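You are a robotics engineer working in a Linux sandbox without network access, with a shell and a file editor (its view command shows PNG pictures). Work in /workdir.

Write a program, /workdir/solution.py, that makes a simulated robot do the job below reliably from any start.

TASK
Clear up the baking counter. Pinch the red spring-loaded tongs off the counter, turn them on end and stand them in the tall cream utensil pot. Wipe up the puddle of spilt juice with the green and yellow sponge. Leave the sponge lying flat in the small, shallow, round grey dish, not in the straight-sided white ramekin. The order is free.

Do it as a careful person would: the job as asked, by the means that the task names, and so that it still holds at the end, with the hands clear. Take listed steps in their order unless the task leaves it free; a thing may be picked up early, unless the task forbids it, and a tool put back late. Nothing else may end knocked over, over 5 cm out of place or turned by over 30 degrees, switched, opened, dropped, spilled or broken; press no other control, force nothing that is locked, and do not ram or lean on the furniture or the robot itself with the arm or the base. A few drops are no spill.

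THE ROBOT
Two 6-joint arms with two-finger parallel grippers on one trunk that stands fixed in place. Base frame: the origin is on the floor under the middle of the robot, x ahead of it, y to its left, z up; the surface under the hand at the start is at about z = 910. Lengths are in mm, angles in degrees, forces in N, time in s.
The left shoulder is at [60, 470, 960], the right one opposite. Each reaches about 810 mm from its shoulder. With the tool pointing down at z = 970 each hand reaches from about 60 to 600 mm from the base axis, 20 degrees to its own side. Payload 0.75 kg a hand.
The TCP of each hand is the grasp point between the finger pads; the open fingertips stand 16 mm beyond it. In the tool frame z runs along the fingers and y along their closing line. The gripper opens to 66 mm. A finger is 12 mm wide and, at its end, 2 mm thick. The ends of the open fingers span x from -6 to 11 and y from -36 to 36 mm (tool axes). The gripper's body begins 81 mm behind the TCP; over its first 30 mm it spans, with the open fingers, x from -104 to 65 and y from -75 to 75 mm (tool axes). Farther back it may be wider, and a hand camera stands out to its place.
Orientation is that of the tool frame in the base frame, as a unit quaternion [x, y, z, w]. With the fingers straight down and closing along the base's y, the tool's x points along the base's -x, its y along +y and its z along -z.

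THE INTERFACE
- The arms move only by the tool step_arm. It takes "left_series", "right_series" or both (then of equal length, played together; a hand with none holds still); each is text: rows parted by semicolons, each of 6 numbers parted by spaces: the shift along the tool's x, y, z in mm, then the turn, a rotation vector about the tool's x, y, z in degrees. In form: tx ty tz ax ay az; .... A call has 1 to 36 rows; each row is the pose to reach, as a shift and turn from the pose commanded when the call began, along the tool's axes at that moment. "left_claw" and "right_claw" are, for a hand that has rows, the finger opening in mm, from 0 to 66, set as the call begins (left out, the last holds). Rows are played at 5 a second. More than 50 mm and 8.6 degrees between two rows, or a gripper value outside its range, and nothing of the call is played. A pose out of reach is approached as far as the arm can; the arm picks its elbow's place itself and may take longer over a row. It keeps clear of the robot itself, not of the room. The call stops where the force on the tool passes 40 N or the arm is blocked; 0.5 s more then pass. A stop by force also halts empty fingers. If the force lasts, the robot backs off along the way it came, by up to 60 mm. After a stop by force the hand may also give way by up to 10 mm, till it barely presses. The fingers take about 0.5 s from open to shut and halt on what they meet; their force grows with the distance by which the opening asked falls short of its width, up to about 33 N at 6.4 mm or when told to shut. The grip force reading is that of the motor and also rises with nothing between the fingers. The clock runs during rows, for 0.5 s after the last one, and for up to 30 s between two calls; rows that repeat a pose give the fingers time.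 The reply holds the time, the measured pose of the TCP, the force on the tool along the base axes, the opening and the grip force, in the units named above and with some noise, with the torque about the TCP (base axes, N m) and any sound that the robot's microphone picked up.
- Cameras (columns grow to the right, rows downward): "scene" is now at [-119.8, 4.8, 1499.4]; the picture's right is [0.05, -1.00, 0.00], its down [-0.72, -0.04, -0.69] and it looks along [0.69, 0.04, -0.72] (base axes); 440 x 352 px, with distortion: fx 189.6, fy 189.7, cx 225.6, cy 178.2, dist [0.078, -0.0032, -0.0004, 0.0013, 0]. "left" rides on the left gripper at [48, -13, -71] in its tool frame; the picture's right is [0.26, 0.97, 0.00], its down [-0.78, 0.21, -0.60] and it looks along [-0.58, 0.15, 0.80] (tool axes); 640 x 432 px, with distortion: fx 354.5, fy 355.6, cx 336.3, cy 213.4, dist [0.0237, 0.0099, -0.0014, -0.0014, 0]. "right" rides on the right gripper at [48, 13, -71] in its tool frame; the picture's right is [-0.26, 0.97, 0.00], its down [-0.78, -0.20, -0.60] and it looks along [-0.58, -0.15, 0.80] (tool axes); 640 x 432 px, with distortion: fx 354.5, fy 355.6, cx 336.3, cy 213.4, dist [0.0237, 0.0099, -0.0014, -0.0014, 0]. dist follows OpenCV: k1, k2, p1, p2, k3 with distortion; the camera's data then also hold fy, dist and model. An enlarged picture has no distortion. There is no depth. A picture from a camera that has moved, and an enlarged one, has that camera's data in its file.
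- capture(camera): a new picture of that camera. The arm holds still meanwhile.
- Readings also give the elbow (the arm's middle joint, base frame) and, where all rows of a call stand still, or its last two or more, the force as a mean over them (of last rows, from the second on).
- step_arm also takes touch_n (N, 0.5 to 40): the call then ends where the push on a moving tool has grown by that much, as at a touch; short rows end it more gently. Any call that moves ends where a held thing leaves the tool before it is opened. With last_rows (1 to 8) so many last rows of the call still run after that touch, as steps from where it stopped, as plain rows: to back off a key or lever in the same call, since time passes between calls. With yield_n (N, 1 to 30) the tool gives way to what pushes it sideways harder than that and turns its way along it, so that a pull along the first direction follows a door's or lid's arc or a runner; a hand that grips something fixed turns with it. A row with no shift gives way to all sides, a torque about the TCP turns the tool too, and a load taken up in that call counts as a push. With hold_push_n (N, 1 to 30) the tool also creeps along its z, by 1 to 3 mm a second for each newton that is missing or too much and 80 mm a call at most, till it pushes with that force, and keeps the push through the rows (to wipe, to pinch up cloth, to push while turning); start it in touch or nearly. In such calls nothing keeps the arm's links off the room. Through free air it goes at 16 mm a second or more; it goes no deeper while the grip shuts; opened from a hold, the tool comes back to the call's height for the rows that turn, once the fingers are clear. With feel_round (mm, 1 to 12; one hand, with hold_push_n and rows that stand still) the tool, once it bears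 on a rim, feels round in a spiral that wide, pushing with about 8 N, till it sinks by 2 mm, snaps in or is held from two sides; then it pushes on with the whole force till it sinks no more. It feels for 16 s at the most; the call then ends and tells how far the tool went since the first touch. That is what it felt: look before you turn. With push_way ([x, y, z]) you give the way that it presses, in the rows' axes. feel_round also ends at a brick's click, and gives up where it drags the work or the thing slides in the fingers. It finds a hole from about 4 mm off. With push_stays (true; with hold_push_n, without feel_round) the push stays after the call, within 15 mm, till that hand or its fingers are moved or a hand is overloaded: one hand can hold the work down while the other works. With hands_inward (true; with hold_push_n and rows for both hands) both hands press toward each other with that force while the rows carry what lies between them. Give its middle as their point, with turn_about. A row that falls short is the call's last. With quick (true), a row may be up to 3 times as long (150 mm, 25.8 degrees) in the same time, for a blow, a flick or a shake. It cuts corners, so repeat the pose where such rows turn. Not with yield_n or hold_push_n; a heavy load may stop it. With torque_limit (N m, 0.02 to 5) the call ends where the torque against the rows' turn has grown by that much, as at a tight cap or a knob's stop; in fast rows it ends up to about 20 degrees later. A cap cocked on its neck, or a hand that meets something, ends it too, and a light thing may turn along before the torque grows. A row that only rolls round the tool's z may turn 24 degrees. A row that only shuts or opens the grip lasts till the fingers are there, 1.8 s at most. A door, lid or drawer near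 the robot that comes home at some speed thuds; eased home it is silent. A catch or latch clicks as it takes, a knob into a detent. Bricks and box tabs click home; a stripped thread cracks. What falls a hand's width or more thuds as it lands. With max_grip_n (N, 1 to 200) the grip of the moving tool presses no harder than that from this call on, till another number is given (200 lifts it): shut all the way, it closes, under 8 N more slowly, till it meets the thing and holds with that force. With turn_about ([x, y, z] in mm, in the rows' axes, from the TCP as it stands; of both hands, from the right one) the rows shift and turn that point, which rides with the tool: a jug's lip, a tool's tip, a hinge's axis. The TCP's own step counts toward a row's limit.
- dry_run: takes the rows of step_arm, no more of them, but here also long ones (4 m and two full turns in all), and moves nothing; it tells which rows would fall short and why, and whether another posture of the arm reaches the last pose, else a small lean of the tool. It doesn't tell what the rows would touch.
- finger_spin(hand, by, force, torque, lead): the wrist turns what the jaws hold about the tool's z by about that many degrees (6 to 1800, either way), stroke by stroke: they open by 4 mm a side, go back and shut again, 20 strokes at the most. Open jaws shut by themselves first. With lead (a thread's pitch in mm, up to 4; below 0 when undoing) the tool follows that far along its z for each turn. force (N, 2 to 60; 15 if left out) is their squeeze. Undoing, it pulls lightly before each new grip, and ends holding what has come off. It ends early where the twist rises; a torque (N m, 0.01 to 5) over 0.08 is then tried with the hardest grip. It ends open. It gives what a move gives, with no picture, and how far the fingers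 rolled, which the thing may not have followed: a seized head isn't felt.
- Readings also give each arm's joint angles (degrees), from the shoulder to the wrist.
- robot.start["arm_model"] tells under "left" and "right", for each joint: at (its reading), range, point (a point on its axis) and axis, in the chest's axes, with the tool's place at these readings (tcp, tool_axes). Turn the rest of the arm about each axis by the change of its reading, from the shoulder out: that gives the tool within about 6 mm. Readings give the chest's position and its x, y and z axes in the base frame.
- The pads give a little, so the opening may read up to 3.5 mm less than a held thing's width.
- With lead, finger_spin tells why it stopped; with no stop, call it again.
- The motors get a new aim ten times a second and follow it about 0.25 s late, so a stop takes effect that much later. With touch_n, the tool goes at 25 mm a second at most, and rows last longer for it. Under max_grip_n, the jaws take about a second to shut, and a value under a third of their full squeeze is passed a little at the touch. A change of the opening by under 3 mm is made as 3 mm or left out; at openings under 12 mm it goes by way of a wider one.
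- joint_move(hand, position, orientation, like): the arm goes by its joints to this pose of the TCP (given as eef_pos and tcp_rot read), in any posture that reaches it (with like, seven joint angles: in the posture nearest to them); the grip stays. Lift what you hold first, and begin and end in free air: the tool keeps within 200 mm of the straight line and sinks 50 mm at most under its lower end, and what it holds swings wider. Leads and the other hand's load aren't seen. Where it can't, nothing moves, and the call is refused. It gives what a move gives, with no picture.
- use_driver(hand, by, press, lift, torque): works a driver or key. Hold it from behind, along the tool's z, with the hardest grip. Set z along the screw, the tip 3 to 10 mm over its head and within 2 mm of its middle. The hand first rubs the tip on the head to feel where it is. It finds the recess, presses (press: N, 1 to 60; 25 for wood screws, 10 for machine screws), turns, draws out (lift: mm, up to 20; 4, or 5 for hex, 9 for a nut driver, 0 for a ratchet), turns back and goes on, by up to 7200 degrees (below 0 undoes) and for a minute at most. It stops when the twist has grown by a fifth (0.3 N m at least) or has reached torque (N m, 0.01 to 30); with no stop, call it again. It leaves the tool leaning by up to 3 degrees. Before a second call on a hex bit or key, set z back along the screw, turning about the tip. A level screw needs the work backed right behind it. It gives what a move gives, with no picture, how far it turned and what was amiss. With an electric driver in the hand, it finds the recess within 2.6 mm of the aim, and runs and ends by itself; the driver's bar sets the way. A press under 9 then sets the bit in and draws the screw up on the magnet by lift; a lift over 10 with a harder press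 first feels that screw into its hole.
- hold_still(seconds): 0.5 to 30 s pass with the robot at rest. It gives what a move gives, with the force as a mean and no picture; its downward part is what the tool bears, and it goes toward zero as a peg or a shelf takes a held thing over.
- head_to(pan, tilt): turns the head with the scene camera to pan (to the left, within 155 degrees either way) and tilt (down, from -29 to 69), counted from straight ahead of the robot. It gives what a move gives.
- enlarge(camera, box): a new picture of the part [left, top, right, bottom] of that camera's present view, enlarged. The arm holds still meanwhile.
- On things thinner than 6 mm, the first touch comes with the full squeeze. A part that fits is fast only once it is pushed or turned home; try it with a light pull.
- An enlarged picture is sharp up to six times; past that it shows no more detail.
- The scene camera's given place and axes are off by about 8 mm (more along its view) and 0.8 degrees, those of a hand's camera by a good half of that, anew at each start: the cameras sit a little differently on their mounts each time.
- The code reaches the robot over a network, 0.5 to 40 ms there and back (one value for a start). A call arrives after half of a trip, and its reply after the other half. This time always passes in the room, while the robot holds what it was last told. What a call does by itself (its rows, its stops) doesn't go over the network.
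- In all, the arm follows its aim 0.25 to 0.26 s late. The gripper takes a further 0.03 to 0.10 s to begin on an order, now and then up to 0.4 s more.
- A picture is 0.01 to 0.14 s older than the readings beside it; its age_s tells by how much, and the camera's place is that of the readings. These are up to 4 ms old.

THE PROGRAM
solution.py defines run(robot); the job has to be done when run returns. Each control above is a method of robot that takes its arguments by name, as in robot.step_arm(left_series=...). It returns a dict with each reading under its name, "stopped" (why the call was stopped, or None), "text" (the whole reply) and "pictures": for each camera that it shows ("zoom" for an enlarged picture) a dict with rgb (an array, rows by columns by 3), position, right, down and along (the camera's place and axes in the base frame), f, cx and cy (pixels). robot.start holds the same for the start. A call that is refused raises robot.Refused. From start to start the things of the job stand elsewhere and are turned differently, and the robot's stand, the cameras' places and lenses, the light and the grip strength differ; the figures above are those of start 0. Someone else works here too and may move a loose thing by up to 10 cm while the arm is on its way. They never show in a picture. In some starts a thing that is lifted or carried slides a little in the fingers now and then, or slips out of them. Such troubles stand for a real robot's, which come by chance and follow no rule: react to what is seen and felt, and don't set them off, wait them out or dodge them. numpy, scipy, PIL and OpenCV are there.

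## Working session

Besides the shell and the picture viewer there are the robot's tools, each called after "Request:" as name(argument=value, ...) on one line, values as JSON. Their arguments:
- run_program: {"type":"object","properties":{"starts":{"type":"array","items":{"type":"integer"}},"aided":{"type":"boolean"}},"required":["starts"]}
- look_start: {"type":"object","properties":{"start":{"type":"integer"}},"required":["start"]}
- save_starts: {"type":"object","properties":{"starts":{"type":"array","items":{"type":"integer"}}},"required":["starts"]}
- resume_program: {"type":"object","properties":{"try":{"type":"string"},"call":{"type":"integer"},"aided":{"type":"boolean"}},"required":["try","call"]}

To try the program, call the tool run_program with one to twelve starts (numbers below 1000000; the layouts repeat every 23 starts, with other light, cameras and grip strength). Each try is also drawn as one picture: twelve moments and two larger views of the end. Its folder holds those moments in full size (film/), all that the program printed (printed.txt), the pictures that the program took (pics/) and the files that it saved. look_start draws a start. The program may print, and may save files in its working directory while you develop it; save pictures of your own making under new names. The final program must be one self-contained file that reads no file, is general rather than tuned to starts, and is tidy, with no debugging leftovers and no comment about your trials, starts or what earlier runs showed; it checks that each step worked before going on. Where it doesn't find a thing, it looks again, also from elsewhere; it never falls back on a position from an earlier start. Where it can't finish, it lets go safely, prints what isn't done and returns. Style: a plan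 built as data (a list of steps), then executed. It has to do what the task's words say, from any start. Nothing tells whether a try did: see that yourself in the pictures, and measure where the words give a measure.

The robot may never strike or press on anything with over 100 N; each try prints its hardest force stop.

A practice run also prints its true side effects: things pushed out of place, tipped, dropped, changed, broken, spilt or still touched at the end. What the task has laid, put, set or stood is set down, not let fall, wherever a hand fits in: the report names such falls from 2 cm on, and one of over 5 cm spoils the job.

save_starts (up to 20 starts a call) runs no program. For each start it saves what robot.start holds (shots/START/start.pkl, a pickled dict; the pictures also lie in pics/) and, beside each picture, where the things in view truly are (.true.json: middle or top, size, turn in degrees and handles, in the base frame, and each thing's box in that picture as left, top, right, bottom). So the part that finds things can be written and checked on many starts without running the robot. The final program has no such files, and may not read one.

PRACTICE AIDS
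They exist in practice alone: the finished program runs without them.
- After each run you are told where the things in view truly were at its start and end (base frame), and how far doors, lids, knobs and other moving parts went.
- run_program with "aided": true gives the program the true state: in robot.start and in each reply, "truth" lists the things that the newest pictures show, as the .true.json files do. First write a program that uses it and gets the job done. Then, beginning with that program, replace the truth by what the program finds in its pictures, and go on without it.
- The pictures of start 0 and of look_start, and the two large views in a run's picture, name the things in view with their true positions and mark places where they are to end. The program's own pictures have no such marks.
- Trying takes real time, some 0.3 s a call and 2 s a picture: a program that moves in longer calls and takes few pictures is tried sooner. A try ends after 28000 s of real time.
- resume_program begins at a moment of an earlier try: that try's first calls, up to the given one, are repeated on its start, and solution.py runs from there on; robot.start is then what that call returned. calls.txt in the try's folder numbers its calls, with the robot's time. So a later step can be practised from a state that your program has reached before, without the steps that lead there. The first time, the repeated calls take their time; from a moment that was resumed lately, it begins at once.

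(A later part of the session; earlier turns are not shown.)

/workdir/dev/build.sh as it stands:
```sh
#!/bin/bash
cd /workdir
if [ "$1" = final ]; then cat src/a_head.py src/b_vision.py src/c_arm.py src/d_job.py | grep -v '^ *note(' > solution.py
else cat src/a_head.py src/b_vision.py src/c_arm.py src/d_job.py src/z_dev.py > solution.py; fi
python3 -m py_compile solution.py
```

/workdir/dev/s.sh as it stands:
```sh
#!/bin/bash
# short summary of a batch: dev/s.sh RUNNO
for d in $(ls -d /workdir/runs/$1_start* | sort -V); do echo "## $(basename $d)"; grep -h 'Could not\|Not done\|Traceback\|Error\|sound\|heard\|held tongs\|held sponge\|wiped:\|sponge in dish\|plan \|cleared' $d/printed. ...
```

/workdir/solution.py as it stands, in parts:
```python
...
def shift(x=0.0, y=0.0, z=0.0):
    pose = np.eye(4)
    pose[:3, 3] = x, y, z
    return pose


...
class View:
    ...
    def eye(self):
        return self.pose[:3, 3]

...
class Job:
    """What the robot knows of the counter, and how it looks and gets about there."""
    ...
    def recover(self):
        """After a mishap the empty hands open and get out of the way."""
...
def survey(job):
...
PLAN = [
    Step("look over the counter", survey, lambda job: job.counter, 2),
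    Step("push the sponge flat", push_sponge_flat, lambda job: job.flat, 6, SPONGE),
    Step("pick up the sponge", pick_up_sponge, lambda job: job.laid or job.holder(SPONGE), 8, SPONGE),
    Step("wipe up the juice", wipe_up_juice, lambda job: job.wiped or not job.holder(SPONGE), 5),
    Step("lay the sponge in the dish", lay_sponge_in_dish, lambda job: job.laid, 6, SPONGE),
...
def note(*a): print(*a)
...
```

Request:
run_program(starts=[0,9,13,27,28,29,30,31], aided=true)

```text
start 0: the program ran to its end; ended at 134 s after 104 calls; force stops 0; side effects: none; picture: runs/031_start0/film.png
truly, at the start (base frame, mm): tongs middle [341.0, 340.0, 925.0], turned 94.0 degrees; utensil pot middle [405.0, 77.0, 975.0], turned 98.0 degrees; sponge middle [500.0, -120.0, 926.0]; soap dish middle [331.0, -250.0, 926.0], turned -28.0 degrees; egg steamer lid middle [476.0, -630.0, 1024.0], turned to -0.0 degrees (shut 0.0, open 95.0); egg steamer switch middle [377.0, -618.0, 937.0], turned to 0.0 degrees (shut 0.0, open 16.0); egg steamer middle [481.0, -630.0, 949.0], turned -90.0 degrees; orange half middle [625.0, -425.0, 931.0], turned -90.0 degrees; stand mixer beater middle [710.0, 450.0, 1041.0], turned to 0.0 degrees (shut 0.0, open 180.0); mixer bowl middle [710.0, 432.0, 1026.0], turned -90.0 degrees; orange half middle [645.0, -345.0, 931.0], turned -90.0 degrees; flat plate middle [655.0, -390.0, 912.0], turned -90.0 degrees; juice glass middle [680.0, -560.0, 953.0], turned -90.0 degrees
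truly, at the end (base frame, mm): tongs middle [390.0, 70.0, 1049.0], turned -94.0 degrees; utensil pot middle [405.0, 77.0, 975.0], turned 98.0 degrees; sponge middle [332.0, -250.0, 958.0]; soap dish middle [331.0, -250.0, 926.0], turned -27.0 degrees; egg steamer switch middle [377.0, -618.0, 937.0], turned to 0.0 degrees (shut 0.0, open 16.0); egg steamer lid middle [476.0, -630.0, 1024.0], turned to -0.0 degrees (shut 0.0, open 95.0); egg steamer middle [481.0, -630.0, 949.0], turned -90.0 degrees; orange half middle [625.0, -425.0, 931.0], turned -90.0 degrees; orange half middle [645.0, -345.0, 931.0], turned -90.0 degrees; stand mixer beater middle [710.0, 450.0, 1041.0], turned to 0.0 degrees (shut 0.0, open 180.0); egg middle [618.0, -212.0, 934.0], turned -176.0 degrees; flat plate middle [655.0, -390.0, 912.0], turned -90.0 degrees; mixer bowl middle [710.0, 432.0, 1026.0], turned -90.0 degrees
truly, parts that move: egg steamer lid turns from 0 (shut) to 95 (open) degrees: -0 at the start, -0 to -0 on the way, -0 at the end; egg steamer switch turns from 0 (shut) to 16 (open) degrees: 0 at the start, 0 to 0 on the way, 0 at the end; stand mixer beater turns from 0 (shut) to 180 (open) degrees: 0 at the start, 0 to 0 on the way, 0 at the end; scone ring drawer slides from 0 (shut) to 359 (open) mm: 0 at the start, 0 to 0 on the way, 0 at the end; kitchen scale tare button slides from 0 (shut) to 2 (open) mm: -0 at the start, -0 to -0 on the way, -0 at the end; tea towel drawer slides from 0 (shut) to 359 (open) mm: 0 at the start, 0 to 0 on the way, 0 at the end; utensil drawer slides from 0 (shut) to 359 (open) mm: 0 at the start, 0 to 0 on the way, 0 at the end

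start 9: the program ran to its end; ended at 129 s after 100 calls; force stops 0; side effects: none; picture: runs/031_start9/film.png
truly, at the start (base frame, mm): tongs middle [312.0, 183.0, 925.0], turned -144.0 degrees; utensil pot middle [376.0, 14.0, 975.0], turned -89.0 degrees; sponge middle [439.0, -106.0, 926.0]; soap dish middle [384.0, -257.0, 926.0], turned -84.0 degrees; egg steamer lid middle [426.0, -630.0, 1024.0], turned to -0.0 degrees (shut 0.0, open 95.0); egg steamer switch middle [327.0, -618.0, 937.0], turned to 0.0 degrees (shut 0.0, open 16.0); egg steamer middle [431.0, -630.0, 949.0], turned -90.0 degrees; orange half middle [575.0, -425.0, 931.0], turned -90.0 degrees; stand mixer beater middle [660.0, 450.0, 1041.0], turned to 0.0 degrees (shut 0.0, open 180.0); mixer bowl middle [660.0, 432.0, 1026.0], turned -90.0 degrees; orange half middle [595.0, -345.0, 931.0], turned -90.0 degrees; flat plate middle [605.0, -390.0, 912.0], turned -90.0 degrees; juice glass middle [630.0, -560.0, 953.0], turned -90.0 degrees; orange half middle [650.0, -400.0, 931.0], turned -90.0 degrees; egg middle [568.0, -212.0, 934.0], turned -176.0 degrees; stand mixer head middle [741.0, 450.0, 1196.0], turned to -0.0 degrees (shut 0.0, open 50.0)
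truly, at the end (base frame, mm): tongs middle [367.0, 52.0, 1047.0], turned -90.0 degrees; utensil pot middle [376.0, 14.0, 975.0], turned -89.0 degrees; sponge middle [384.0, -252.0, 958.0]; soap dish middle [384.0, -257.0, 926.0], turned -84.0 degrees; egg steamer switch middle [327.0, -618.0, 937.0], turned to 0.0 degrees (shut 0.0, open 16.0); egg steamer lid middle [426.0, -630.0, 1024.0], turned to -0.0 degrees (shut 0.0, open 95.0); egg steamer middle [431.0, -630.0, 949.0], turned -90.0 degrees; orange half middle [575.0, -425.0, 931.0], turned -90.0 degrees; orange half middle [595.0, -345.0, 931.0], turned -90.0 degrees; flat plate middle [605.0, -390.0, 912.0], turned -90.0 degrees; stand mixer beater middle [660.0, 450.0, 1041.0], turned to 0.0 degrees (shut 0.0, open 180.0); egg middle [568.0, -212.0, 934.0], turned -176.0 degrees; mixer bowl middle [660.0, 432.0, 1026.0], turned -90.0 degrees; scone ring drawer middle [457.0, -290.0, 755.0], slid to 0.0 (shut 0.0, open 359.0); orange half middle [650.0, -400.0, 931.0], turned -90.0 degrees; egg middle [567.0, -155.0, 934.0], turned 147.0 degrees
truly, parts that move: egg steamer lid turns from 0 (shut) to 95 (open) degrees: -0 at the start, -0 to -0 on the way, -0 at the end; egg steamer switch turns from 0 (shut) to 16 (open) degrees: 0 at the start, 0 to 0 on the way, 0 at the end; stand mixer beater turns from 0 (shut) to 180 (open) degrees: 0 at the start, 0 to 0 on the way, 0 at the end; stand mixer head turns from 0 (shut) to 50 (open) degrees: -0 at the start, -0 to -0 on the way, -0 at the end; kitchen scale tare button slides from 0 (shut) to 2 (open) mm: -0 at the start, -0 to -0 on the way, -0 at the end; scone ring drawer slides from 0 (shut) to 359 (open) mm: 0 at the start, 0 to 0 on the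 way, 0 at the end; utensil drawer slides from 0 (shut) to 359 (open) mm: 0 at the start, 0 to 0 on the way, 0 at the end

start 13: the program ran to its end; ended at 125 s after 100 calls; force stops 0; side effects: none; picture: runs/031_start13/film.png
truly, at the start (base frame, mm): tongs middle [465.0, 302.0, 925.0], turned 113.0 degrees; utensil pot middle [463.0, -14.0, 975.0], turned -82.0 degrees; sponge middle [550.0, -197.0, 926.0]; soap dish middle [410.0, -344.0, 926.0], turned 129.0 degrees
truly, at the end (base frame, mm): tongs middle [455.0, -13.0, 1049.0], turned -140.0 degrees; utensil pot middle [463.0, -15.0, 975.0], turned -82.0 degrees; sponge middle [412.0, -341.0, 958.0]; soap dish middle [410.0, -344.0, 926.0], turned 129.0 degrees; egg steamer switch middle [427.0, -668.0, 937.0], turned to 0.0 degrees (shut 0.0, open 16.0); egg steamer lid middle [526.0, -680.0, 1024.0], turned to -0.0 degrees (shut 0.0, open 95.0); egg steamer middle [531.0, -680.0, 949.0], turned -90.0 degrees
truly, parts that move: scone ring drawer slides from 0 (shut) to 359 (open) mm: 0 at the start, 0 to 0 on the way, 0 at the end; kitchen scale tare button slides from 0 (shut) to 2 (open) mm: -0 at the start, -0 to -0 on the way, -0 at the end; tea towel drawer slides from 0 (shut) to 359 (open) mm: 0 at the start, 0 to 0 on the way, 0 at the end; egg steamer switch turns from 0 (shut) to 16 (open) degrees: 0 at the start, 0 to 0 on the way, 0 at the end; egg steamer lid turns from 0 (shut) to 95 (open) degrees: -0 at the start, -0 to -0 on the way, -0 at the end; stand mixer beater turns from 0 (shut) to 180 (open) degrees: 0 at the start, 0 to 0 on the way, 0 at the end; utensil drawer slides from 0 (shut) to 359 (open) mm: 0 at the start, 0 to 0 on the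 way, 0 at the end; stand mixer head turns from 0 (shut) to 50 (open) degrees: -0 at the start, -0 to -0 on the way, -0 at the end

start 27: the program ran to its end; ended at 132 s after 101 calls; force stops 0; side effects: none; picture: runs/031_start27/film.png
truly, at the start (base frame, mm): tongs middle [373.0, 159.0, 925.0], turned -160.0 degrees; utensil pot middle [361.0, -32.0, 975.0], turned -164.0 degrees; sponge middle [500.0, -170.0, 926.0]; soap dish middle [367.0, -333.0, 926.0], turned -122.0 degrees; stand mixer beater middle [710.0, 400.0, 1041.0], turned to 0.0 degrees (shut 0.0, open 180.0); mixer bowl middle [710.0, 382.0, 1026.0], turned -90.0 degrees
truly, at the end (base frame, mm): tongs middle [345.0, 4.0, 1049.0], turned -99.0 degrees; utensil pot middle [361.0, -32.0, 975.0], turned -164.0 degrees; sponge middle [370.0, -334.0, 958.0]; soap dish middle [367.0, -333.0, 926.0], turned -122.0 degrees; egg steamer switch middle [377.0, -668.0, 937.0], turned to 0.0 degrees (shut 0.0, open 16.0); egg steamer lid middle [476.0, -680.0, 1024.0], turned to -0.0 degrees (shut 0.0, open 95.0); egg steamer middle [481.0, -680.0, 949.0], turned -90.0 degrees; orange half middle [625.0, -475.0, 931.0], turned -90.0 degrees; egg middle [618.0, -262.0, 934.0], turned -176.0 degrees; orange half middle [645.0, -395.0, 931.0], turned -90.0 degrees; stand mixer beater middle [710.0, 400.0, 1041.0], turned to 0.0 degrees (shut 0.0, open 180.0)
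truly, parts that move: stand mixer beater turns from 0 (shut) to 180 (open) degrees: 0 at the start, 0 to 0 on the way, 0 at the end; scone ring drawer slides from 0 (shut) to 359 (open) mm: 0 at the start, 0 to 0 on the way, 0 at the end; kitchen scale tare button slides from 0 (shut) to 2 (open) mm: -0 at the start, -0 to -0 on the way, -0 at the end; tea towel drawer slides from 0 (shut) to 359 (open) mm: 0 at the start, 0 to 0 on the way, 0 at the end; egg steamer switch turns from 0 (shut) to 16 (open) degrees: 0 at the start, 0 to 0 on the way, 0 at the end; egg steamer lid turns from 0 (shut) to 95 (open) degrees: -0 at the start, -0 to -0 on the way, -0 at the end; utensil drawer slides from 0 (shut) to 359 (open) mm: 0 at the start, 0 to 0 on the way, 0 at the end

start 28: the program ran to its end; ended at 126 s after 102 calls; force stops 0; side effects: none; picture: runs/031_start28/film.png
truly, at the start (base frame, mm): tongs middle [359.0, 255.0, 925.0], turned 115.0 degrees; utensil pot middle [479.0, 12.0, 975.0], turned 175.0 degrees; sponge middle [484.0, -141.0, 926.0]; soap dish middle [337.0, -281.0, 926.0], turned 160.0 degrees; egg steamer lid middle [476.0, -630.0, 1024.0], turned to -0.0 degrees (shut 0.0, open 95.0); egg steamer switch middle [377.0, -618.0, 937.0], turned to 0.0 degrees (shut 0.0, open 16.0); egg steamer middle [481.0, -630.0, 949.0], turned -90.0 degrees; orange half middle [625.0, -425.0, 931.0], turned -90.0 degrees; stand mixer beater middle [710.0, 450.0, 1041.0], turned to 0.0 degrees (shut 0.0, open 180.0); mixer bowl middle [710.0, 432.0, 1026.0], turned -90.0 degrees; orange half middle [645.0, -345.0, 931.0], turned -90.0 degrees; flat plate middle [655.0, -390.0, 912.0], turned -90.0 degrees; juice glass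 middle [680.0, -560.0, 953.0], turned -90.0 degrees
truly, at the end (base frame, mm): tongs middle [452.0, 42.0, 1048.0], turned -77.0 degrees; utensil pot middle [479.0, 12.0, 975.0], turned 175.0 degrees; sponge middle [341.0, -284.0, 958.0]; soap dish middle [337.0, -281.0, 926.0], turned 160.0 degrees; egg steamer switch middle [377.0, -618.0, 937.0], turned to 0.0 degrees (shut 0.0, open 16.0); egg steamer lid middle [476.0, -630.0, 1024.0], turned to -0.0 degrees (shut 0.0, open 95.0); egg steamer middle [481.0, -630.0, 949.0], turned -90.0 degrees; orange half middle [625.0, -425.0, 931.0], turned -90.0 degrees; orange half middle [645.0, -345.0, 931.0], turned -90.0 degrees; egg middle [618.0, -212.0, 934.0], turned -176.0 degrees; stand mixer beater middle [710.0, 450.0, 1041.0], turned to 0.0 degrees (shut 0.0, open 180.0); flat plate middle [655.0, -390.0, 912.0], turned -90.0 degrees; mixer bowl middle [710.0, 432.0, 1026.0], turned -90.0 degrees
truly, parts that move: egg steamer lid turns from 0 (shut) to 95 (open) degrees: -0 at the start, -0 to -0 on the way, -0 at the end; egg steamer switch turns from 0 (shut) to 16 (open) degrees: 0 at the start, 0 to 0 on the way, 0 at the end; stand mixer beater turns from 0 (shut) to 180 (open) degrees: 0 at the start, 0 to 0 on the way, 0 at the end; scone ring drawer slides from 0 (shut) to 359 (open) mm: 0 at the start, 0 to 0 on the way, 0 at the end; kitchen scale tare button slides from 0 (shut) to 2 (open) mm: -0 at the start, -0 to -0 on the way, -0 at the end; tea towel drawer slides from 0 (shut) to 359 (open) mm: 0 at the start, 0 to 0 on the way, 0 at the end; utensil drawer slides from 0 (shut) to 359 (open) mm: 0 at the start, 0 to 0 on the way, 0 at the end

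start 29: the program ran to its end; ended at 137 s after 105 calls; force stops 0; side effects: none; picture: runs/031_start29/film.png
truly, at the start (base frame, mm): tongs middle [380.0, 89.0, 925.0], turned -163.0 degrees; utensil pot middle [450.0, -50.0, 975.0], turned -90.0 degrees; sponge middle [499.0, -182.0, 926.0]; soap dish middle [411.0, -359.0, 926.0], turned 132.0 degrees; stand mixer beater middle [710.0, 400.0, 1041.0], turned to 0.0 degrees (shut 0.0, open 180.0); mixer bowl middle [710.0, 382.0, 1026.0], turned -90.0 degrees; egg middle [618.0, -262.0, 934.0], turned -176.0 degrees
truly, at the end (base frame, mm): tongs middle [430.0, -19.0, 1049.0], turned -78.0 degrees; utensil pot middle [450.0, -50.0, 975.0], turned -90.0 degrees; sponge middle [409.0, -355.0, 958.0]; soap dish middle [411.0, -359.0, 926.0], turned 132.0 degrees; egg steamer switch middle [377.0, -668.0, 937.0], turned to 0.0 degrees (shut 0.0, open 16.0); egg steamer lid middle [476.0, -680.0, 1024.0], turned to -0.0 degrees (shut 0.0, open 95.0); egg steamer middle [481.0, -680.0, 949.0], turned -90.0 degrees; orange half middle [625.0, -475.0, 931.0], turned -90.0 degrees; egg middle [618.0, -262.0, 934.0], turned -176.0 degrees; orange half middle [645.0, -395.0, 931.0], turned -90.0 degrees
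truly, parts that move: stand mixer beater turns from 0 (shut) to 180 (open) degrees: 0 at the start, 0 to 0 on the way, 0 at the end; scone ring drawer slides from 0 (shut) to 359 (open) mm: 0 at the start, 0 to 0 on the way, 0 at the end; kitchen scale tare button slides from 0 (shut) to 2 (open) mm: -0 at the start, -0 to -0 on the way, -0 at the end; tea towel drawer slides from 0 (shut) to 359 (open) mm: 0 at the start, 0 to 0 on the way, 0 at the end; egg steamer switch turns from 0 (shut) to 16 (open) degrees: 0 at the start, 0 to 0 on the way, 0 at the end; egg steamer lid turns from 0 (shut) to 95 (open) degrees: -0 at the start, -0 to -0 on the way, -0 at the end; utensil drawer slides from 0 (shut) to 359 (open) mm: 0 at the start, 0 to 0 on the way, 0 at the end

start 30: the program ran to its end; ended at 134 s after 107 calls; force stops 0; side effects: none; picture: runs/031_start30/film.png
truly, at the start (base frame, mm): tongs middle [330.0, 307.0, 925.0], turned -90.0 degrees; utensil pot middle [420.0, 45.0, 975.0], turned -104.0 degrees; sponge middle [437.0, -125.0, 926.0]; soap dish middle [372.0, -375.0, 926.0], turned 160.0 degrees; egg steamer lid middle [426.0, -630.0, 1024.0], turned to -0.0 degrees (shut 0.0, open 95.0); egg steamer switch middle [327.0, -618.0, 937.0], turned to 0.0 degrees (shut 0.0, open 16.0); egg steamer middle [431.0, -630.0, 949.0], turned -90.0 degrees; orange half middle [575.0, -425.0, 931.0], turned -90.0 degrees; stand mixer beater middle [660.0, 450.0, 1041.0], turned to 0.0 degrees (shut 0.0, open 180.0); mixer bowl middle [660.0, 432.0, 1026.0], turned -90.0 degrees; orange half middle [595.0, -345.0, 931.0], turned -90.0 degrees; flat plate middle [605.0, -390.0, 912.0], turned -90.0 degrees; juice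 glass middle [630.0, -560.0, 953.0], turned -90.0 degrees; orange half middle [650.0, -400.0, 931.0], turned -90.0 degrees; egg middle [568.0, -212.0, 934.0], turned -176.0 degrees; stand mixer head middle [741.0, 450.0, 1196.0], turned to -0.0 degrees (shut 0.0, open 50.0)
truly, at the end (base frame, mm): tongs middle [401.0, 42.0, 1049.0], turned 104.0 degrees; utensil pot middle [420.0, 45.0, 975.0], turned -104.0 degrees; sponge middle [373.0, -374.0, 958.0]; soap dish middle [372.0, -375.0, 926.0], turned 160.0 degrees; egg steamer lid middle [426.0, -630.0, 1024.0], turned to -0.0 degrees (shut 0.0, open 95.0); egg steamer switch middle [327.0, -618.0, 937.0], turned to 0.0 degrees (shut 0.0, open 16.0); egg steamer middle [431.0, -630.0, 949.0], turned -90.0 degrees; orange half middle [575.0, -425.0, 931.0], turned -90.0 degrees; orange half middle [595.0, -345.0, 931.0], turned -90.0 degrees; stand mixer beater middle [660.0, 450.0, 1041.0], turned to 0.0 degrees (shut 0.0, open 180.0); mixer bowl middle [660.0, 432.0, 1026.0], turned -90.0 degrees; flat plate middle [605.0, -390.0, 912.0], turned -90.0 degrees; egg middle [568.0, -212.0, 934.0], turned -176.0 degrees; juice glass middle [630.0, -560.0, 953.0], turned -90.0 degrees; orange half middle [650.0, -400.0, 931.0], turned -90.0 degrees; egg middle [567.0, -155.0, 934.0], turned 147.0 degrees
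truly, parts that move: egg steamer lid turns from 0 (shut) to 95 (open) degrees: -0 at the start, -0 to -0 on the way, -0 at the end; egg steamer switch turns from 0 (shut) to 16 (open) degrees: 0 at the start, 0 to 0 on the way, 0 at the end; stand mixer beater turns from 0 (shut) to 180 (open) degrees: 0 at the start, 0 to 0 on the way, 0 at the end; stand mixer head turns from 0 (shut) to 50 (open) degrees: -0 at the start, -0 to -0 on the way, -0 at the end; scone ring drawer slides from 0 (shut) to 359 (open) mm: 0 at the start, 0 to 0 on the way, 0 at the end; utensil drawer slides from 0 (shut) to 359 (open) mm: 0 at the start, 0 to 0 on the way, 0 at the end

start 31: the program ran to its end; ended at 135 s after 102 calls; force stops 0; side effects: none; picture: runs/031_start31/film.png
truly, at the start (base frame, mm): tongs middle [402.0, 304.0, 925.0], turned -178.0 degrees; utensil pot middle [460.0, 80.0, 975.0], turned 99.0 degrees; sponge middle [507.0, -166.0, 926.0]; soap dish middle [452.0, -285.0, 926.0], turned -92.0 degrees; egg steamer lid middle [476.0, -630.0, 1024.0], turned to -0.0 degrees (shut 0.0, open 95.0); egg steamer switch middle [377.0, -618.0, 937.0], turned to 0.0 degrees (shut 0.0, open 16.0); egg steamer middle [481.0, -630.0, 949.0], turned -90.0 degrees; orange half middle [625.0, -425.0, 931.0], turned -90.0 degrees; stand mixer beater middle [710.0, 450.0, 1041.0], turned to 0.0 degrees (shut 0.0, open 180.0); mixer bowl middle [710.0, 432.0, 1026.0], turned -90.0 degrees; orange half middle [645.0, -345.0, 931.0], turned -90.0 degrees; flat plate middle [655.0, -390.0, 912.0], turned -90.0 degrees; juice glass middle [680.0, -560.0, 953.0], turned -90.0 degrees
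truly, at the end (base frame, mm): tongs middle [447.0, 77.0, 1049.0], turned -102.0 degrees; utensil pot middle [460.0, 80.0, 975.0], turned 99.0 degrees; sponge middle [454.0, -287.0, 958.0]; soap dish middle [452.0, -285.0, 926.0], turned -92.0 degrees; egg steamer switch middle [377.0, -618.0, 937.0], turned to 0.0 degrees (shut 0.0, open 16.0); egg steamer lid middle [476.0, -630.0, 1024.0], turned to -0.0 degrees (shut 0.0, open 95.0); egg steamer middle [481.0, -630.0, 949.0], turned -90.0 degrees; orange half middle [625.0, -425.0, 931.0], turned -90.0 degrees; orange half middle [645.0, -345.0, 931.0], turned -90.0 degrees; stand mixer beater middle [710.0, 450.0, 1041.0], turned to 0.0 degrees (shut 0.0, open 180.0); flat plate middle [655.0, -390.0, 912.0], turned -90.0 degrees; mixer bowl middle [710.0, 432.0, 1026.0], turned -90.0 degrees; egg middle [618.0, -212.0, 934.0], turned -176.0 degrees
truly, parts that move: egg steamer lid turns from 0 (shut) to 95 (open) degrees: -0 at the start, -0 to -0 on the way, -0 at the end; egg steamer switch turns from 0 (shut) to 16 (open) degrees: 0 at the start, 0 to 0 on the way, 0 at the end; stand mixer beater turns from 0 (shut) to 180 (open) degrees: 0 at the start, 0 to 0 on the way, 0 at the end; scone ring drawer slides from 0 (shut) to 359 (open) mm: 0 at the start, 0 to 0 on the way, 0 at the end; tea towel drawer slides from 0 (shut) to 359 (open) mm: 0 at the start, 0 to 0 on the way, 0 at the end; utensil drawer slides from 0 (shut) to 359 (open) mm: 0 at the start, 0 to 0 on the way, 0 at the end; stand mixer head turns from 0 (shut) to 50 (open) degrees: -0 at the start, -0 to -0 on the way, -0 at the end
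```

```bash
cd /workdir; bash dev/s.sh 031 70
```

```text
## 031_start0
sponge plan (180, 0, 1)|wiped: wet 0.0 paler None|wiped: wet 0.0 paler [0.6 1.2 1.8]| held sponge [-0.9 -2.2 0.3] 0.85|sponge in dish [-0.9 1.4]|tongs plan left 0 15|tongs plan left 0 15| held tongs [-14. 9. 0.] 0.77|The counter is cleared.|
## 031_start9
sponge plan (180, 10, 1)|wiped: wet 0.0 paler None|wiped: wet 0.0 paler [0.4 1.5 2.5]| held sponge [-0.6 3.7 -2.4] 0.81|sponge in dish [-4.9 0.3]|tongs plan left 0 15| held tongs [ 8. -12. -4.5] 0.87|The counter is cleared.|
## 031_start13
sponge plan (180, 15, 1)|wiped: wet 0.0 paler None|wiped: wet 0.0 paler [-0. 1.2 2.1]| held sponge [-3.5 -6.9 0.9] 0.78|sponge in dish [-3.2 2.5]|tongs plan left 0 8| held tongs [ 3. -7. 0.5] 0.88|The counter is cleared.|
## 031_start27
sponge plan (180, 0, 1)|wiped: wet 0.0 paler None|wiped: wet 0.0 paler [0.7 1.2 1.6]| held sponge [ 0.3 -3.1 2.2] 0.82|sponge in dish [0.4 2.5]|tongs plan left 0 15| held tongs [-16. 11. 1.] 0.77|The counter is cleared.|
## 031_start28
sponge plan (180, 0, 1)|wiped: wet 0.0 paler None|wiped: wet 0.0 paler [0.2 1.2 2.2]| held sponge [-2.1 2.2 -3. ] 0.85|sponge in dish [1.4 3.4]|tongs plan left 0 8| held tongs [ 2. 9. -2.5] 0.81|The counter is cleared.|
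## 031_start29
sponge plan (180, 10, 1)|wiped: wet 0.0 paler None|wiped: wet 0.0 paler [0.4 1.3 2.5]| held sponge [-5.7 -4.2 -3. ] 0.75|sponge in dish [-3.7 -1.7]|tongs plan left 0 8| held tongs [ 13. -21. 1.5] 0.8| held tongs [7. 1. 0.5] 0.85|The counter is cleared.|
## 031_start30
sponge plan (180, 0, 1)|wiped: wet 0.0 paler None|wiped: wet 0.0 paler [0.6 1.3 2.1]| held sponge [-1.8 2.8 -3.4] 0.76|sponge in dish [-1. 1.]|tongs plan left 0 15|tongs plan left 0 15| held tongs [-5. 10. 1.] 0.77|The counter is cleared.|
## 031_start31
sponge plan (0, 0, -1)|wiped: wet 0.0 paler None|wiped: wet 0.0 paler [0.2 1.5 2.5]| held sponge [ 0.3 2.7 -1.1] 0.77|sponge in dish [-1.9 1. ]|tongs plan left 0 8| held tongs [ 5. -1. -7.5] 0.84|The counter is cleared.|
```

View /workdir/runs/031_start0/film.png

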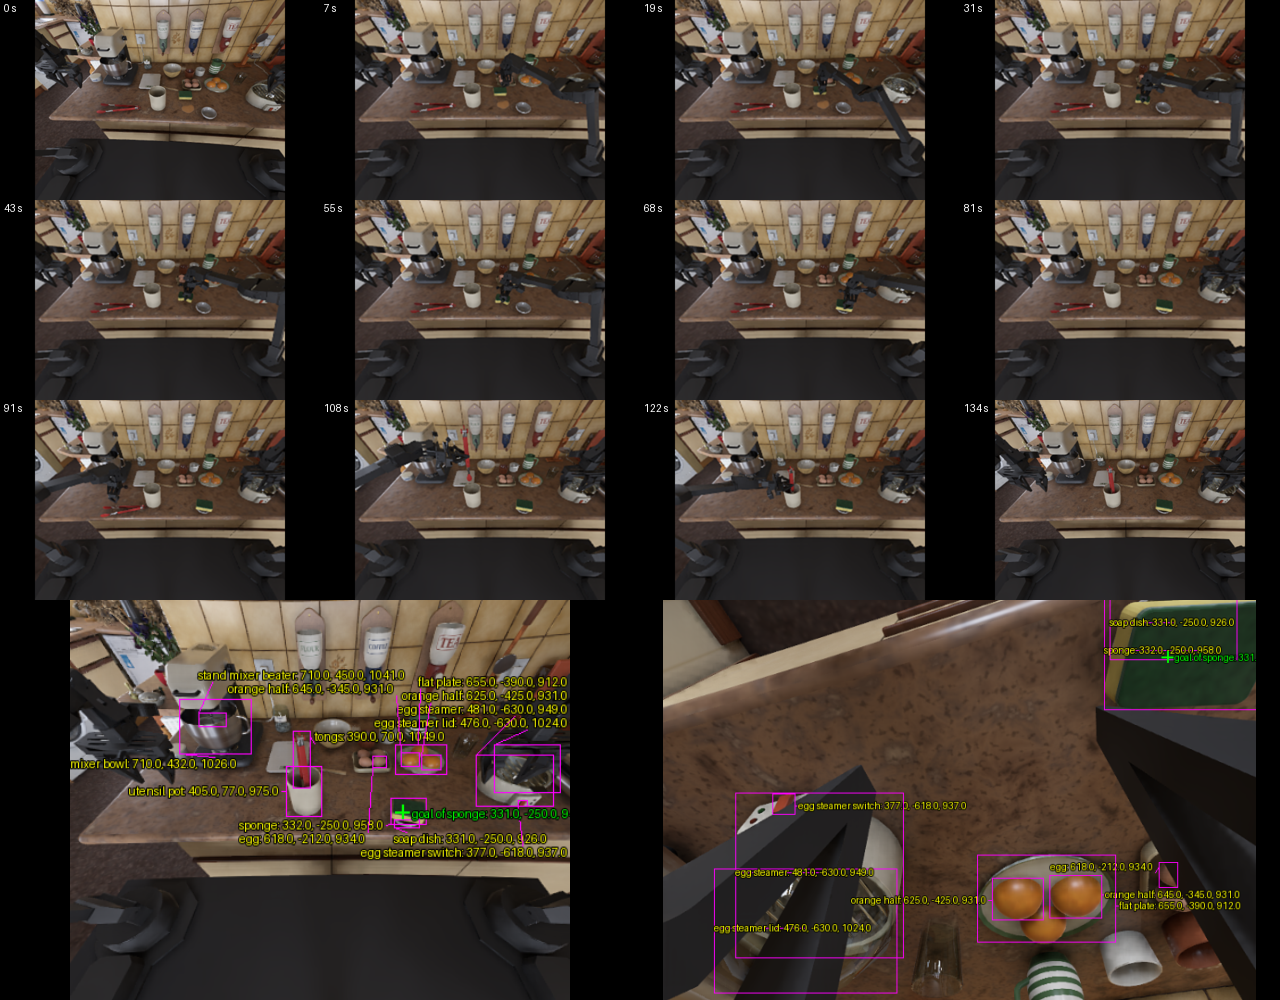

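```bash
cd /workdir; cat > dev/exp_off.py <<'E'

def _loop(job, plan):
    tries = Counter()
    while step := next((step for step in plan if not step.done(job)), None):
        note("=====", step.words)
        tries[step] += 1
        if tries[step] > step.tries: print("Could not: GIVE UP"); return False
        try: step.act(job)
        except Trouble as t:
            print("Could not", step.words, t); job.recover()
    return True
_held = held_sponge
FAULT = []
def held_sponge(view, place):
    place = _held(view, place)
    return place @ shift(*FAULT.pop()) if FAULT else place
def _run(robot):
    job = Job(robot); survey(job); job.wiped = True
    rng = np.random.default_rng(int(abs(job.head.eye.sum()) * 10))
    for k, size in enumerate((14, 26, 20)):
        a = rng.uniform(0, 2 * np.pi); FAULT[:] = [(size * np.cos(a), size * np.sin(a))]
        print("##### cycle", k, np.round(FAULT[0]))
        if not _loop(job, PLAN[:6]): break
        job.flat = job.laid = False
E
cat > dev/e.sh <<'E'
#!/bin/bash
for d in $(ls -d /workdir/runs/$1_start* | sort -V); do echo "## $(basename $d)"; grep -h '#####\|=====\|Could not\|Traceback\|Error\|sponge in dish\|truth sponge\|truth soap\|sweep plan\|sound\|heard\|truth tongs\|truth utensil\|Not done\|cleared' $d/printed.txt | sed 's/ None None/ top/; s/ None$//; s/\.0//g; s/truth //; s/===== //; s/ the / /g; s/ 0 None None//' | cut -c1-${2:-80} | tr -s ' ' | tr '\n' '|' | sed 's/#####/\n#####/g'; echo; done
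E
bash dev/build.sh; cat dev/exp_off.py >> solution.py; python3 -m py_compile solution.py
```

```text
(no output)
```

Request:
run_program(starts=[1,6,13,18], aided=true)

```text
start 1: the program ran to its end; ended at 325 s after 247 calls; force stops 0; side effects: juice glass tipped; juice glass was pushed out of place; scrap dish was pushed out of place; picture: runs/032_start1/film.png
truly, at the start (base frame, mm): tongs middle [293.0, 231.0, 925.0], turned -125.0 degrees; utensil pot middle [421.0, 14.0, 975.0], turned 68.0 degrees; sponge middle [450.0, -120.0, 926.0]; soap dish middle [450.0, -262.0, 926.0], turned -106.0 degrees; egg steamer lid middle [426.0, -630.0, 1024.0], turned to -0.0 degrees (shut 0.0, open 95.0); egg steamer switch middle [327.0, -618.0, 937.0], turned to 0.0 degrees (shut 0.0, open 16.0); egg steamer middle [431.0, -630.0, 949.0], turned -90.0 degrees; orange half middle [575.0, -425.0, 931.0], turned -90.0 degrees; stand mixer beater middle [660.0, 450.0, 1041.0], turned to 0.0 degrees (shut 0.0, open 180.0); mixer bowl middle [660.0, 432.0, 1026.0], turned -90.0 degrees; orange half middle [595.0, -345.0, 931.0], turned -90.0 degrees; flat plate middle [605.0, -390.0, 912.0], turned -90.0 degrees; juice glass middle [630.0, -560.0, 953.0], turned -90.0 degrees; orange half middle [650.0, -400.0, 931.0], turned -90.0 degrees; egg middle [568.0, -212.0, 934.0], turned -176.0 degrees; stand mixer head middle [741.0, 450.0, 1196.0], turned to -0.0 degrees (shut 0.0, open 50.0)
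truly, at the end (base frame, mm): tongs middle [293.0, 231.0, 925.0], turned -125.0 degrees; utensil pot middle [421.0, 14.0, 975.0], turned 68.0 degrees; sponge middle [488.0, -490.0, 966.0]; soap dish middle [507.0, -493.0, 926.0], turned -103.0 degrees; egg steamer lid middle [409.0, -631.0, 1024.0], turned to -0.0 degrees (shut 0.0, open 95.0); egg steamer switch middle [309.0, -633.0, 937.0], turned to 0.0 degrees (shut 0.0, open 16.0); egg steamer middle [414.0, -630.0, 949.0], turned -82.0 degrees; orange half middle [575.0, -425.0, 931.0], turned -90.0 degrees; juice glass middle [550.0, -546.0, 959.0], turned -109.0 degrees; orange half middle [595.0, -345.0, 931.0], turned -90.0 degrees; flat plate middle [605.0, -390.0, 912.0], turned -90.0 degrees; egg middle [568.0, -212.0, 934.0], turned -176.0 degrees; stand mixer beater middle [660.0, 450.0, 1041.0], turned to 0.0 degrees (shut 0.0, open 180.0); mixer bowl middle [660.0, 432.0, 1026.0], turned -90.0 degrees; orange half middle [650.0, -400.0, 931.0], turned -90.0 degrees; egg middle [567.0, -155.0, 934.0], turned 147.0 degrees
truly, parts that move: egg steamer lid turns from 0 (shut) to 95 (open) degrees: -0 at the start, -0 to -0 on the way, -0 at the end; egg steamer switch turns from 0 (shut) to 16 (open) degrees: 0 at the start, 0 to 0 on the way, 0 at the end; stand mixer beater turns from 0 (shut) to 180 (open) degrees: 0 at the start, 0 to 0 on the way, 0 at the end; stand mixer head turns from 0 (shut) to 50 (open) degrees: -0 at the start, -0 to -0 on the way, -0 at the end; kitchen scale tare button slides from 0 (shut) to 2 (open) mm: -0 at the start, -0 to -0 on the way, -0 at the end; scone ring drawer slides from 0 (shut) to 359 (open) mm: 0 at the start, 0 to 0 on the way, 0 at the end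; utensil drawer slides from 0 (shut) to 359 (open) mm: 0 at the start, 0 to 0 on the way, 0 at the end; tea dispenser button slides from 0 (shut) to 8 (open) mm: -0 at the start, -0 to -0 on the way, -0 at the end

start 6: the program ran to its end; ended at 250 s after 183 calls; force stops 0; side effects: cubby sponge was laid on the spill, not wiped over it; picture: runs/032_start6/film.png
truly, at the start (base frame, mm): tongs middle [380.0, 89.0, 925.0], turned -163.0 degrees; utensil pot middle [450.0, -50.0, 975.0], turned -90.0 degrees; sponge middle [499.0, -182.0, 926.0]; soap dish middle [411.0, -359.0, 926.0], turned 132.0 degrees; stand mixer beater middle [710.0, 400.0, 1041.0], turned to 0.0 degrees (shut 0.0, open 180.0); mixer bowl middle [710.0, 382.0, 1026.0], turned -90.0 degrees
truly, at the end (base frame, mm): tongs middle [380.0, 89.0, 925.0], turned -163.0 degrees; utensil pot middle [450.0, -50.0, 975.0], turned -90.0 degrees; sponge middle [412.0, -368.0, 958.0]; soap dish middle [411.0, -359.0, 926.0], turned 132.0 degrees; egg steamer switch middle [377.0, -668.0, 937.0], turned to 0.0 degrees (shut 0.0, open 16.0); egg steamer lid middle [476.0, -680.0, 1024.0], turned to -0.0 degrees (shut 0.0, open 95.0); egg steamer middle [481.0, -680.0, 949.0], turned -90.0 degrees; orange half middle [625.0, -475.0, 931.0], turned -90.0 degrees; egg middle [618.0, -262.0, 934.0], turned -176.0 degrees; orange half middle [645.0, -395.0, 931.0], turned -90.0 degrees; stand mixer beater middle [710.0, 400.0, 1041.0], turned to 0.0 degrees (shut 0.0, open 180.0); flat plate middle [655.0, -440.0, 912.0], turned -90.0 degrees; egg middle [617.0, -205.0, 934.0], turned 147.0 degrees; mixer bowl middle [710.0, 382.0, 1026.0], turned -90.0 degrees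; scone ring drawer middle [507.0, -340.0, 755.0], slid to 0.0 (shut 0.0, open 359.0); egg dish middle [635.0, -231.0, 921.0], turned -90.0 degrees
truly, parts that move: stand mixer beater turns from 0 (shut) to 180 (open) degrees: 0 at the start, 0 to 0 on the way, 0 at the end; scone ring drawer slides from 0 (shut) to 359 (open) mm: 0 at the start, 0 to 0 on the way, 0 at the end; egg steamer switch turns from 0 (shut) to 16 (open) degrees: 0 at the start, 0 to 0 on the way, 0 at the end; egg steamer lid turns from 0 (shut) to 95 (open) degrees: -0 at the start, -0 to -0 on the way, -0 at the end

start 13: the program ran to its end; ended at 417 s after 325 calls; force stops 0; side effects: none; picture: runs/032_start13/film.png
truly, at the start (base frame, mm): tongs middle [465.0, 302.0, 925.0], turned 113.0 degrees; utensil pot middle [463.0, -14.0, 975.0], turned -82.0 degrees; sponge middle [550.0, -197.0, 926.0]; soap dish middle [410.0, -344.0, 926.0], turned 129.0 degrees
truly, at the end (base frame, mm): tongs middle [465.0, 302.0, 925.0], turned 113.0 degrees; utensil pot middle [463.0, -14.0, 975.0], turned -82.0 degrees; sponge middle [417.0, -351.0, 958.0]; soap dish middle [409.0, -348.0, 926.0], turned 128.0 degrees; egg steamer switch middle [427.0, -668.0, 937.0], turned to 0.0 degrees (shut 0.0, open 16.0); egg steamer lid middle [526.0, -680.0, 1024.0], turned to -0.0 degrees (shut 0.0, open 95.0); egg steamer middle [531.0, -680.0, 949.0], turned -90.0 degrees
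truly, parts that move: scone ring drawer slides from 0 (shut) to 359 (open) mm: 0 at the start, 0 to 0 on the way, 0 at the end; egg steamer switch turns from 0 (shut) to 16 (open) degrees: 0 at the start, 0 to 0 on the way, 0 at the end; egg steamer lid turns from 0 (shut) to 95 (open) degrees: -0 at the start, -0 to -0 on the way, -0 at the end; tea towel drawer slides from 0 (shut) to 359 (open) mm: 0 at the start, 0 to 0 on the way, 0 at the end

start 18: the program ran to its end; ended at 474 s after 372 calls; force stops 0; side effects: cubby sponge was laid on the spill, not wiped over it; picture: runs/032_start18/film.png
truly, at the start (base frame, mm): tongs middle [372.0, 312.0, 925.0], turned 34.0 degrees; utensil pot middle [398.0, 69.0, 975.0], turned -14.0 degrees; sponge middle [476.0, -167.0, 926.0]; soap dish middle [382.0, -276.0, 926.0], turned -176.0 degrees; egg steamer lid middle [476.0, -580.0, 1024.0], turned to -0.0 degrees (shut 0.0, open 95.0); egg steamer switch middle [377.0, -568.0, 937.0], turned to 0.0 degrees (shut 0.0, open 16.0); egg steamer middle [481.0, -580.0, 949.0], turned -90.0 degrees; orange half middle [625.0, -375.0, 931.0], turned -90.0 degrees; stand mixer beater middle [710.0, 500.0, 1041.0], turned to 0.0 degrees (shut 0.0, open 180.0); mixer bowl middle [710.0, 482.0, 1026.0], turned -90.0 degrees; juice glass middle [680.0, -510.0, 953.0], turned -90.0 degrees; orange half middle [645.0, -295.0, 931.0], turned -90.0 degrees; flat plate middle [655.0, -340.0, 912.0], turned -90.0 degrees
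truly, at the end (base frame, mm): tongs middle [372.0, 312.0, 925.0], turned 34.0 degrees; utensil pot middle [398.0, 69.0, 975.0], turned -14.0 degrees; sponge middle [392.0, -277.0, 957.0]; soap dish middle [382.0, -276.0, 926.0], turned -176.0 degrees; egg steamer switch middle [377.0, -568.0, 937.0], turned to 0.0 degrees (shut 0.0, open 16.0); egg steamer lid middle [476.0, -580.0, 1024.0], turned to -0.0 degrees (shut 0.0, open 95.0); egg steamer middle [481.0, -580.0, 949.0], turned -90.0 degrees; orange half middle [625.0, -375.0, 931.0], turned -90.0 degrees; orange half middle [645.0, -295.0, 931.0], turned -90.0 degrees; kitchen scale tare button middle [594.0, 165.0, 929.0], slid to -0.0 (shut 0.0, open 2.0); flat plate middle [655.0, -340.0, 912.0], turned -90.0 degrees
truly, parts that move: egg steamer lid turns from 0 (shut) to 95 (open) degrees: -0 at the start, -0 to -0 on the way, -0 at the end; egg steamer switch turns from 0 (shut) to 16 (open) degrees: 0 at the start, 0 to 0 on the way, 0 at the end; stand mixer beater turns from 0 (shut) to 180 (open) degrees: 0 at the start, 0 to 0 on the way, 0 at the end; scone ring drawer slides from 0 (shut) to 359 (open) mm: 0 at the start, 0 to 0 on the way, 0 at the end; utensil drawer slides from 0 (shut) to 359 (open) mm: 0 at the start, 0 to 0 on the way, 0 at the end; kitchen scale tare button slides from 0 (shut) to 2 (open) mm: -0 at the start, -0 to -0 on the way, -0 at the end; string drawer slides from 0 (shut) to 359 (open) mm: 0 at the start, 0 to 0 on the way, 0 at the end; sandwich press plate turns from 0 (shut) to 100 (open) degrees: -0 at the start, -0 to -0 on the way, -0 at the end
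```

```bash
cd /workdir; bash dev/e.sh 032
```

```text
## 032_start1
 #2 tongs [293, 231, 925] -125 8 None [905, 946]| #2 utensil pot [421, 14, 975] 68 0 None [910, 1040]| #2 sponge [450, -120, 926] top 942| #2 soap dish [450, -262, 926] -106 0 None [910, 942]|
##### cycle 0 [ 6. -13.]|pick up sponge|lay sponge in dish| #19 sponge [460, -119, 945] top 962| #21 sponge [445, -257, 970] top 987| #31 sponge [436, -267, 958] top 973|sponge in dish [ 5.4 -13.1]|push sponge to middle of dish| #46 sponge [449, -266, 958] top 973|sponge in dish [ 4.5 -0. ]|
##### cycle 1 [-26. -0.]|push sponge flat|sweep plan [ 451.5 -282.6] (225, 180, -20)| #65 sponge [405, -327, 926] top 942|pick up sponge|lay sponge in dish| #84 sponge [394, -336, 943] top 972| #84 soap dish [456, -256, 926] -114 0 None [910, 942]| #86 sponge [455, -260, 970] top 998| #95 sponge [451, -251, 964] top 1011| #95 soap dish [452, -260, 926] -141 0 None [910, 942]|sponge in dish [0. 0.]|Could not lay sponge in dish sponge does not lie flat in dish|push sponge flat|sweep plan [ 461.3 -267.5] (270, 0, 0)| #113 sponge [465, -357, 964] top 1014| #113 soap dish [470, -364, 926] -122 0 None [910, 941]|Could not push sponge flat sponge is nowhere to be seen|push sponge flat|sweep plan [ 466.1 -374.5] (255, 180, 0)| #142 sponge [439, -420, 964] top 1013| #142 soap dish [452, -419, 926] -126 0 None [910, 941]|Could not push sponge flat sponge is nowhere to be seen|push sponge flat|sweep plan [ 442.6 -445.8] (300, 0, 0)| #171 sponge [495, -488, 964] top 1013| #171 soap dish [504, -480, 926] -95 0 None [910, 941]|pick up sponge|Could not pick up sponge sponge is nowhere to be seen|push sponge flat|sweep plan [ 511.5 -496.8] (315, 0, 0)| #205 sponge [560, -545, 963] top 1012| #205 soap dish [565, -536, 926] -92 0 None [910, 941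]|Could not push sponge flat sponge is nowhere to be seen|push sponge flat|sweep plan [ 563.2 -541.2] (165, 180, -20)| #234 sponge [488, -490, 966] top 1012| #234 soap dish [507, -493, 926] -103 0 None [910, 942]|Could not push sponge flat sponge is nowhere to be seen|push sponge flat|Could not: GIVE UP|
## 032_start6
 #2 tongs [380, 89, 925] -163 0 None [910, 940]| #2 utensil pot [450, -50, 975] -90 0 None [910, 1040]| #2 sponge [499, -182, 926] top 942| #2 soap dish [411, -359, 926] 132 0 None [910, 941]|
##### cycle 0 [ 10. -10.]|pick up sponge|lay sponge in dish| #19 sponge [510, -184, 945] top 962| #21 sponge [413, -360, 972] top 989| #31 sponge [403, -373, 958] top 973|sponge in dish [13.4 -7.6]|push sponge to middle of dish| #46 sponge [403, -357, 958] top 973|sponge in dish [-2.2 -7.7]|
##### cycle 1 [-16. 20.]|push sponge flat|sweep plan [ 410. -370.] (225, 180, 0)| #65 sponge [347, -413, 926] top 942|pick up sponge|lay sponge in dish| #82 sponge [335, -416, 950] top 968| #84 sponge [406, -359, 975] top 992|Could not lay sponge in dish fingers do not have sponge|pick up sponge| #96 sponge [423, -336, 958] top 973|lay sponge in dish| #108 sponge [435, -331, 976] top 998| #110 sponge [409, -357, 976] top 999| #119 sponge [412, -363, 958] top 973|sponge in dish [4. 0.6]|
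##### cycle 2 [ 1. -20.]|push sponge flat|sweep plan [ 419.7 -375.8] (315, 0, 0)| #138 sponge [472, -444, 926] top 942|pick up sponge|lay sponge in dish| #154 sponge [484, -445, 942] top 959| #156 sponge [412, -359, 977] top 995| #165 sponge [388, -362, 958] top 973|sponge in dish [ 7.7 -20.6]|push sponge to middle of dish| #180 sponge [412, -368, 958] top 973|sponge in dish [7.7 3.5]|
## 032_start13
 #2 tongs [465, 302, 925] 113 0 None [910, 940]| #2 utensil pot [463, -14, 975] -82 0 None [910, 1040]| #2 sponge [550, -197, 926] top 942| #2 soap dish [410, -344, 926] 129 0 None [910, 941]|
##### cycle 0 [14. -2.]|pick up sponge|lay sponge in dish| #19 sponge [560, -200, 953] top 970| #21 sponge [404, -352, 983] top 1000| #30 sponge [407, -361, 957] top 974| #30 soap dish [407, -347, 926] 132 0 None [910, 941]|sponge in dish [16.8 -4.4]|push sponge to middle of dish| #45 sponge [407, -334, 957] top 974|sponge in dish [-10.3 -2.9]|
##### cycle 1 [ 9. -24.]|push sponge flat|sweep plan [ 433.7 -348.7] (60, 0, 0)| #64 sponge [462, -258, 926] top 942|pick up sponge|lay sponge in dish| #82 sponge [455, -255, 948] top 966| #84 sponge [405, -350, 974] top 991| #93 sponge [380, -352, 958] top 973|sponge in dish [ 12.4 -24.8]|push sponge to middle of dish| #108 sponge [414, -360, 958] top 973|sponge in dish [10.8 11.4]|push sponge to middle of dish| #127 sponge [395, -355, 958] top 973|sponge in dish [10.7 11.4]|Could not push sponge to middle of dish sponge does not lie flat in dish|push sponge flat|sweep plan [ 421.3 -371.3] (315, 0, 0)| #145 sponge [452, -438, 926] top 942| #145 soap dish [409, -347, 926] 128 0 None [910, 941]|pick up sponge|lay sponge in dish| #163 sponge [458, -447, 946] top 962| #165 sponge [407, -348, 975] top 993| #174 sponge [411, -346, 958] top 973|sponge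 in dish [-3. 1.2]|
##### cycle 2 [ -4. -20.]|push sponge flat|sweep plan [ 438.2 -360. ] (45, 0, 0)| #193 sponge [479, -286, 926] top 942| #193 soap dish [409, -348, 926] 128 0 None [910, 941]|pick up sponge|Could not pick up sponge fingers do not have sponge|pick up sponge| #214 sponge [472, -276, 943] top 975|Could not pick up sponge sponge does not stay where it is seen|push sponge flat|sweep plan [ 487.7 -278.5] (330, 0, 0)| #279 sponge [516, -315, 926] top 942|pick up sponge|lay sponge in dish| #296 sponge [520, -325, 939] top 956| #298 sponge [401, -351, 974] top 991| #307 sponge [399, -332, 958] top 973|sponge in dish [ -6. -17.3]|push sponge to middle of dish| #322 sponge [417, -351, 958] top 973|sponge in dish [-4.8 9.3]|
## 032_start18
 #2 tongs [372, 312, 925] 34 0 None [909, 940]| #2 utensil pot [398, 69, 975] -14 0 None [910, 1040]| #2 sponge [476, -167, 926] top 942| #2 soap dish [382, -276, 926] -176 0 None [910, 941]|
##### cycle 0 [ 6. -13.]|pick up sponge|lay sponge in dish| #19 sponge [479, -158, 953] top 970| #21 sponge [379, -277, 980] top 997| #30 sponge [382, -259, 958] top 973|sponge in dish [ 3.7 -16. ]|push sponge to middle of dish| #45 sponge [377, -281, 958] top 973|sponge in dish [2.3 7.1]|
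##### cycle 1 [-26. -0.]|push sponge flat|sweep plan [ 400.1 -295.8] (225, 180, 0)| #64 sponge [310, -351, 943] top 975|pick up sponge|Could not pick up sponge sponge does not stay where it is seen|push sponge flat|sweep plan [ 320.4 -362.7] (315, 0, 0)| #140 sponge [388, -382, 943] top 975|Could not push sponge flat sponge is nowhere to be seen|push sponge flat|sweep plan [ 397.8 -390.5] (225, 180, 0)| #169 sponge [316, -420, 943] top 975|Could not push sponge flat sponge is nowhere to be seen|push sponge flat|sweep plan [ 325.1 -431. ] (315, 0, 0)| #198 sponge [395, -456, 943] top 975|pick up sponge| #214 sponge [392, -453, 940] top 975| #216 sponge [379, -429, 943] top 975|Could not pick up sponge sponge is nowhere to be seen|push sponge flat|sweep plan [ 386.6 -445.1] (225, 0, 0)| #247 sponge [326, -471, 926] top 942|pick up sponge|lay sponge in dish| #265 sponge [322, -478, 947] top 965| #267 sponge [385, -279, 970] top 990| #277 sponge [368, -263, 957] top 975|sponge in dish [-20.1 -1.4]|push sponge to middle of dish| #292 sponge [385, -283, 957] top 973|sponge in dish [ 7.1 -1.7]|
##### cycle 2 [-15. -13.]|push sponge flat|sweep plan [ 408. -295.8] (315, 0, 0)| #311 sponge [449, -341, 926] top 942|pick up sponge|lay sponge in dish| #328 sponge [440, -349, 951] top 968| #330 sponge [381, -277, 977] top 994| #339 sponge [362, -279, 957] top 973|sponge in dish [-12. -15.4]|push sponge to middle of dish| #354 sponge [378, -263, 957] top 973|sponge in dish [-12.4 6.6]|push sponge to middle of dish| #369 sponge [392, -277, 957] top 973|sponge in dish [7.6 6.9]|
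```

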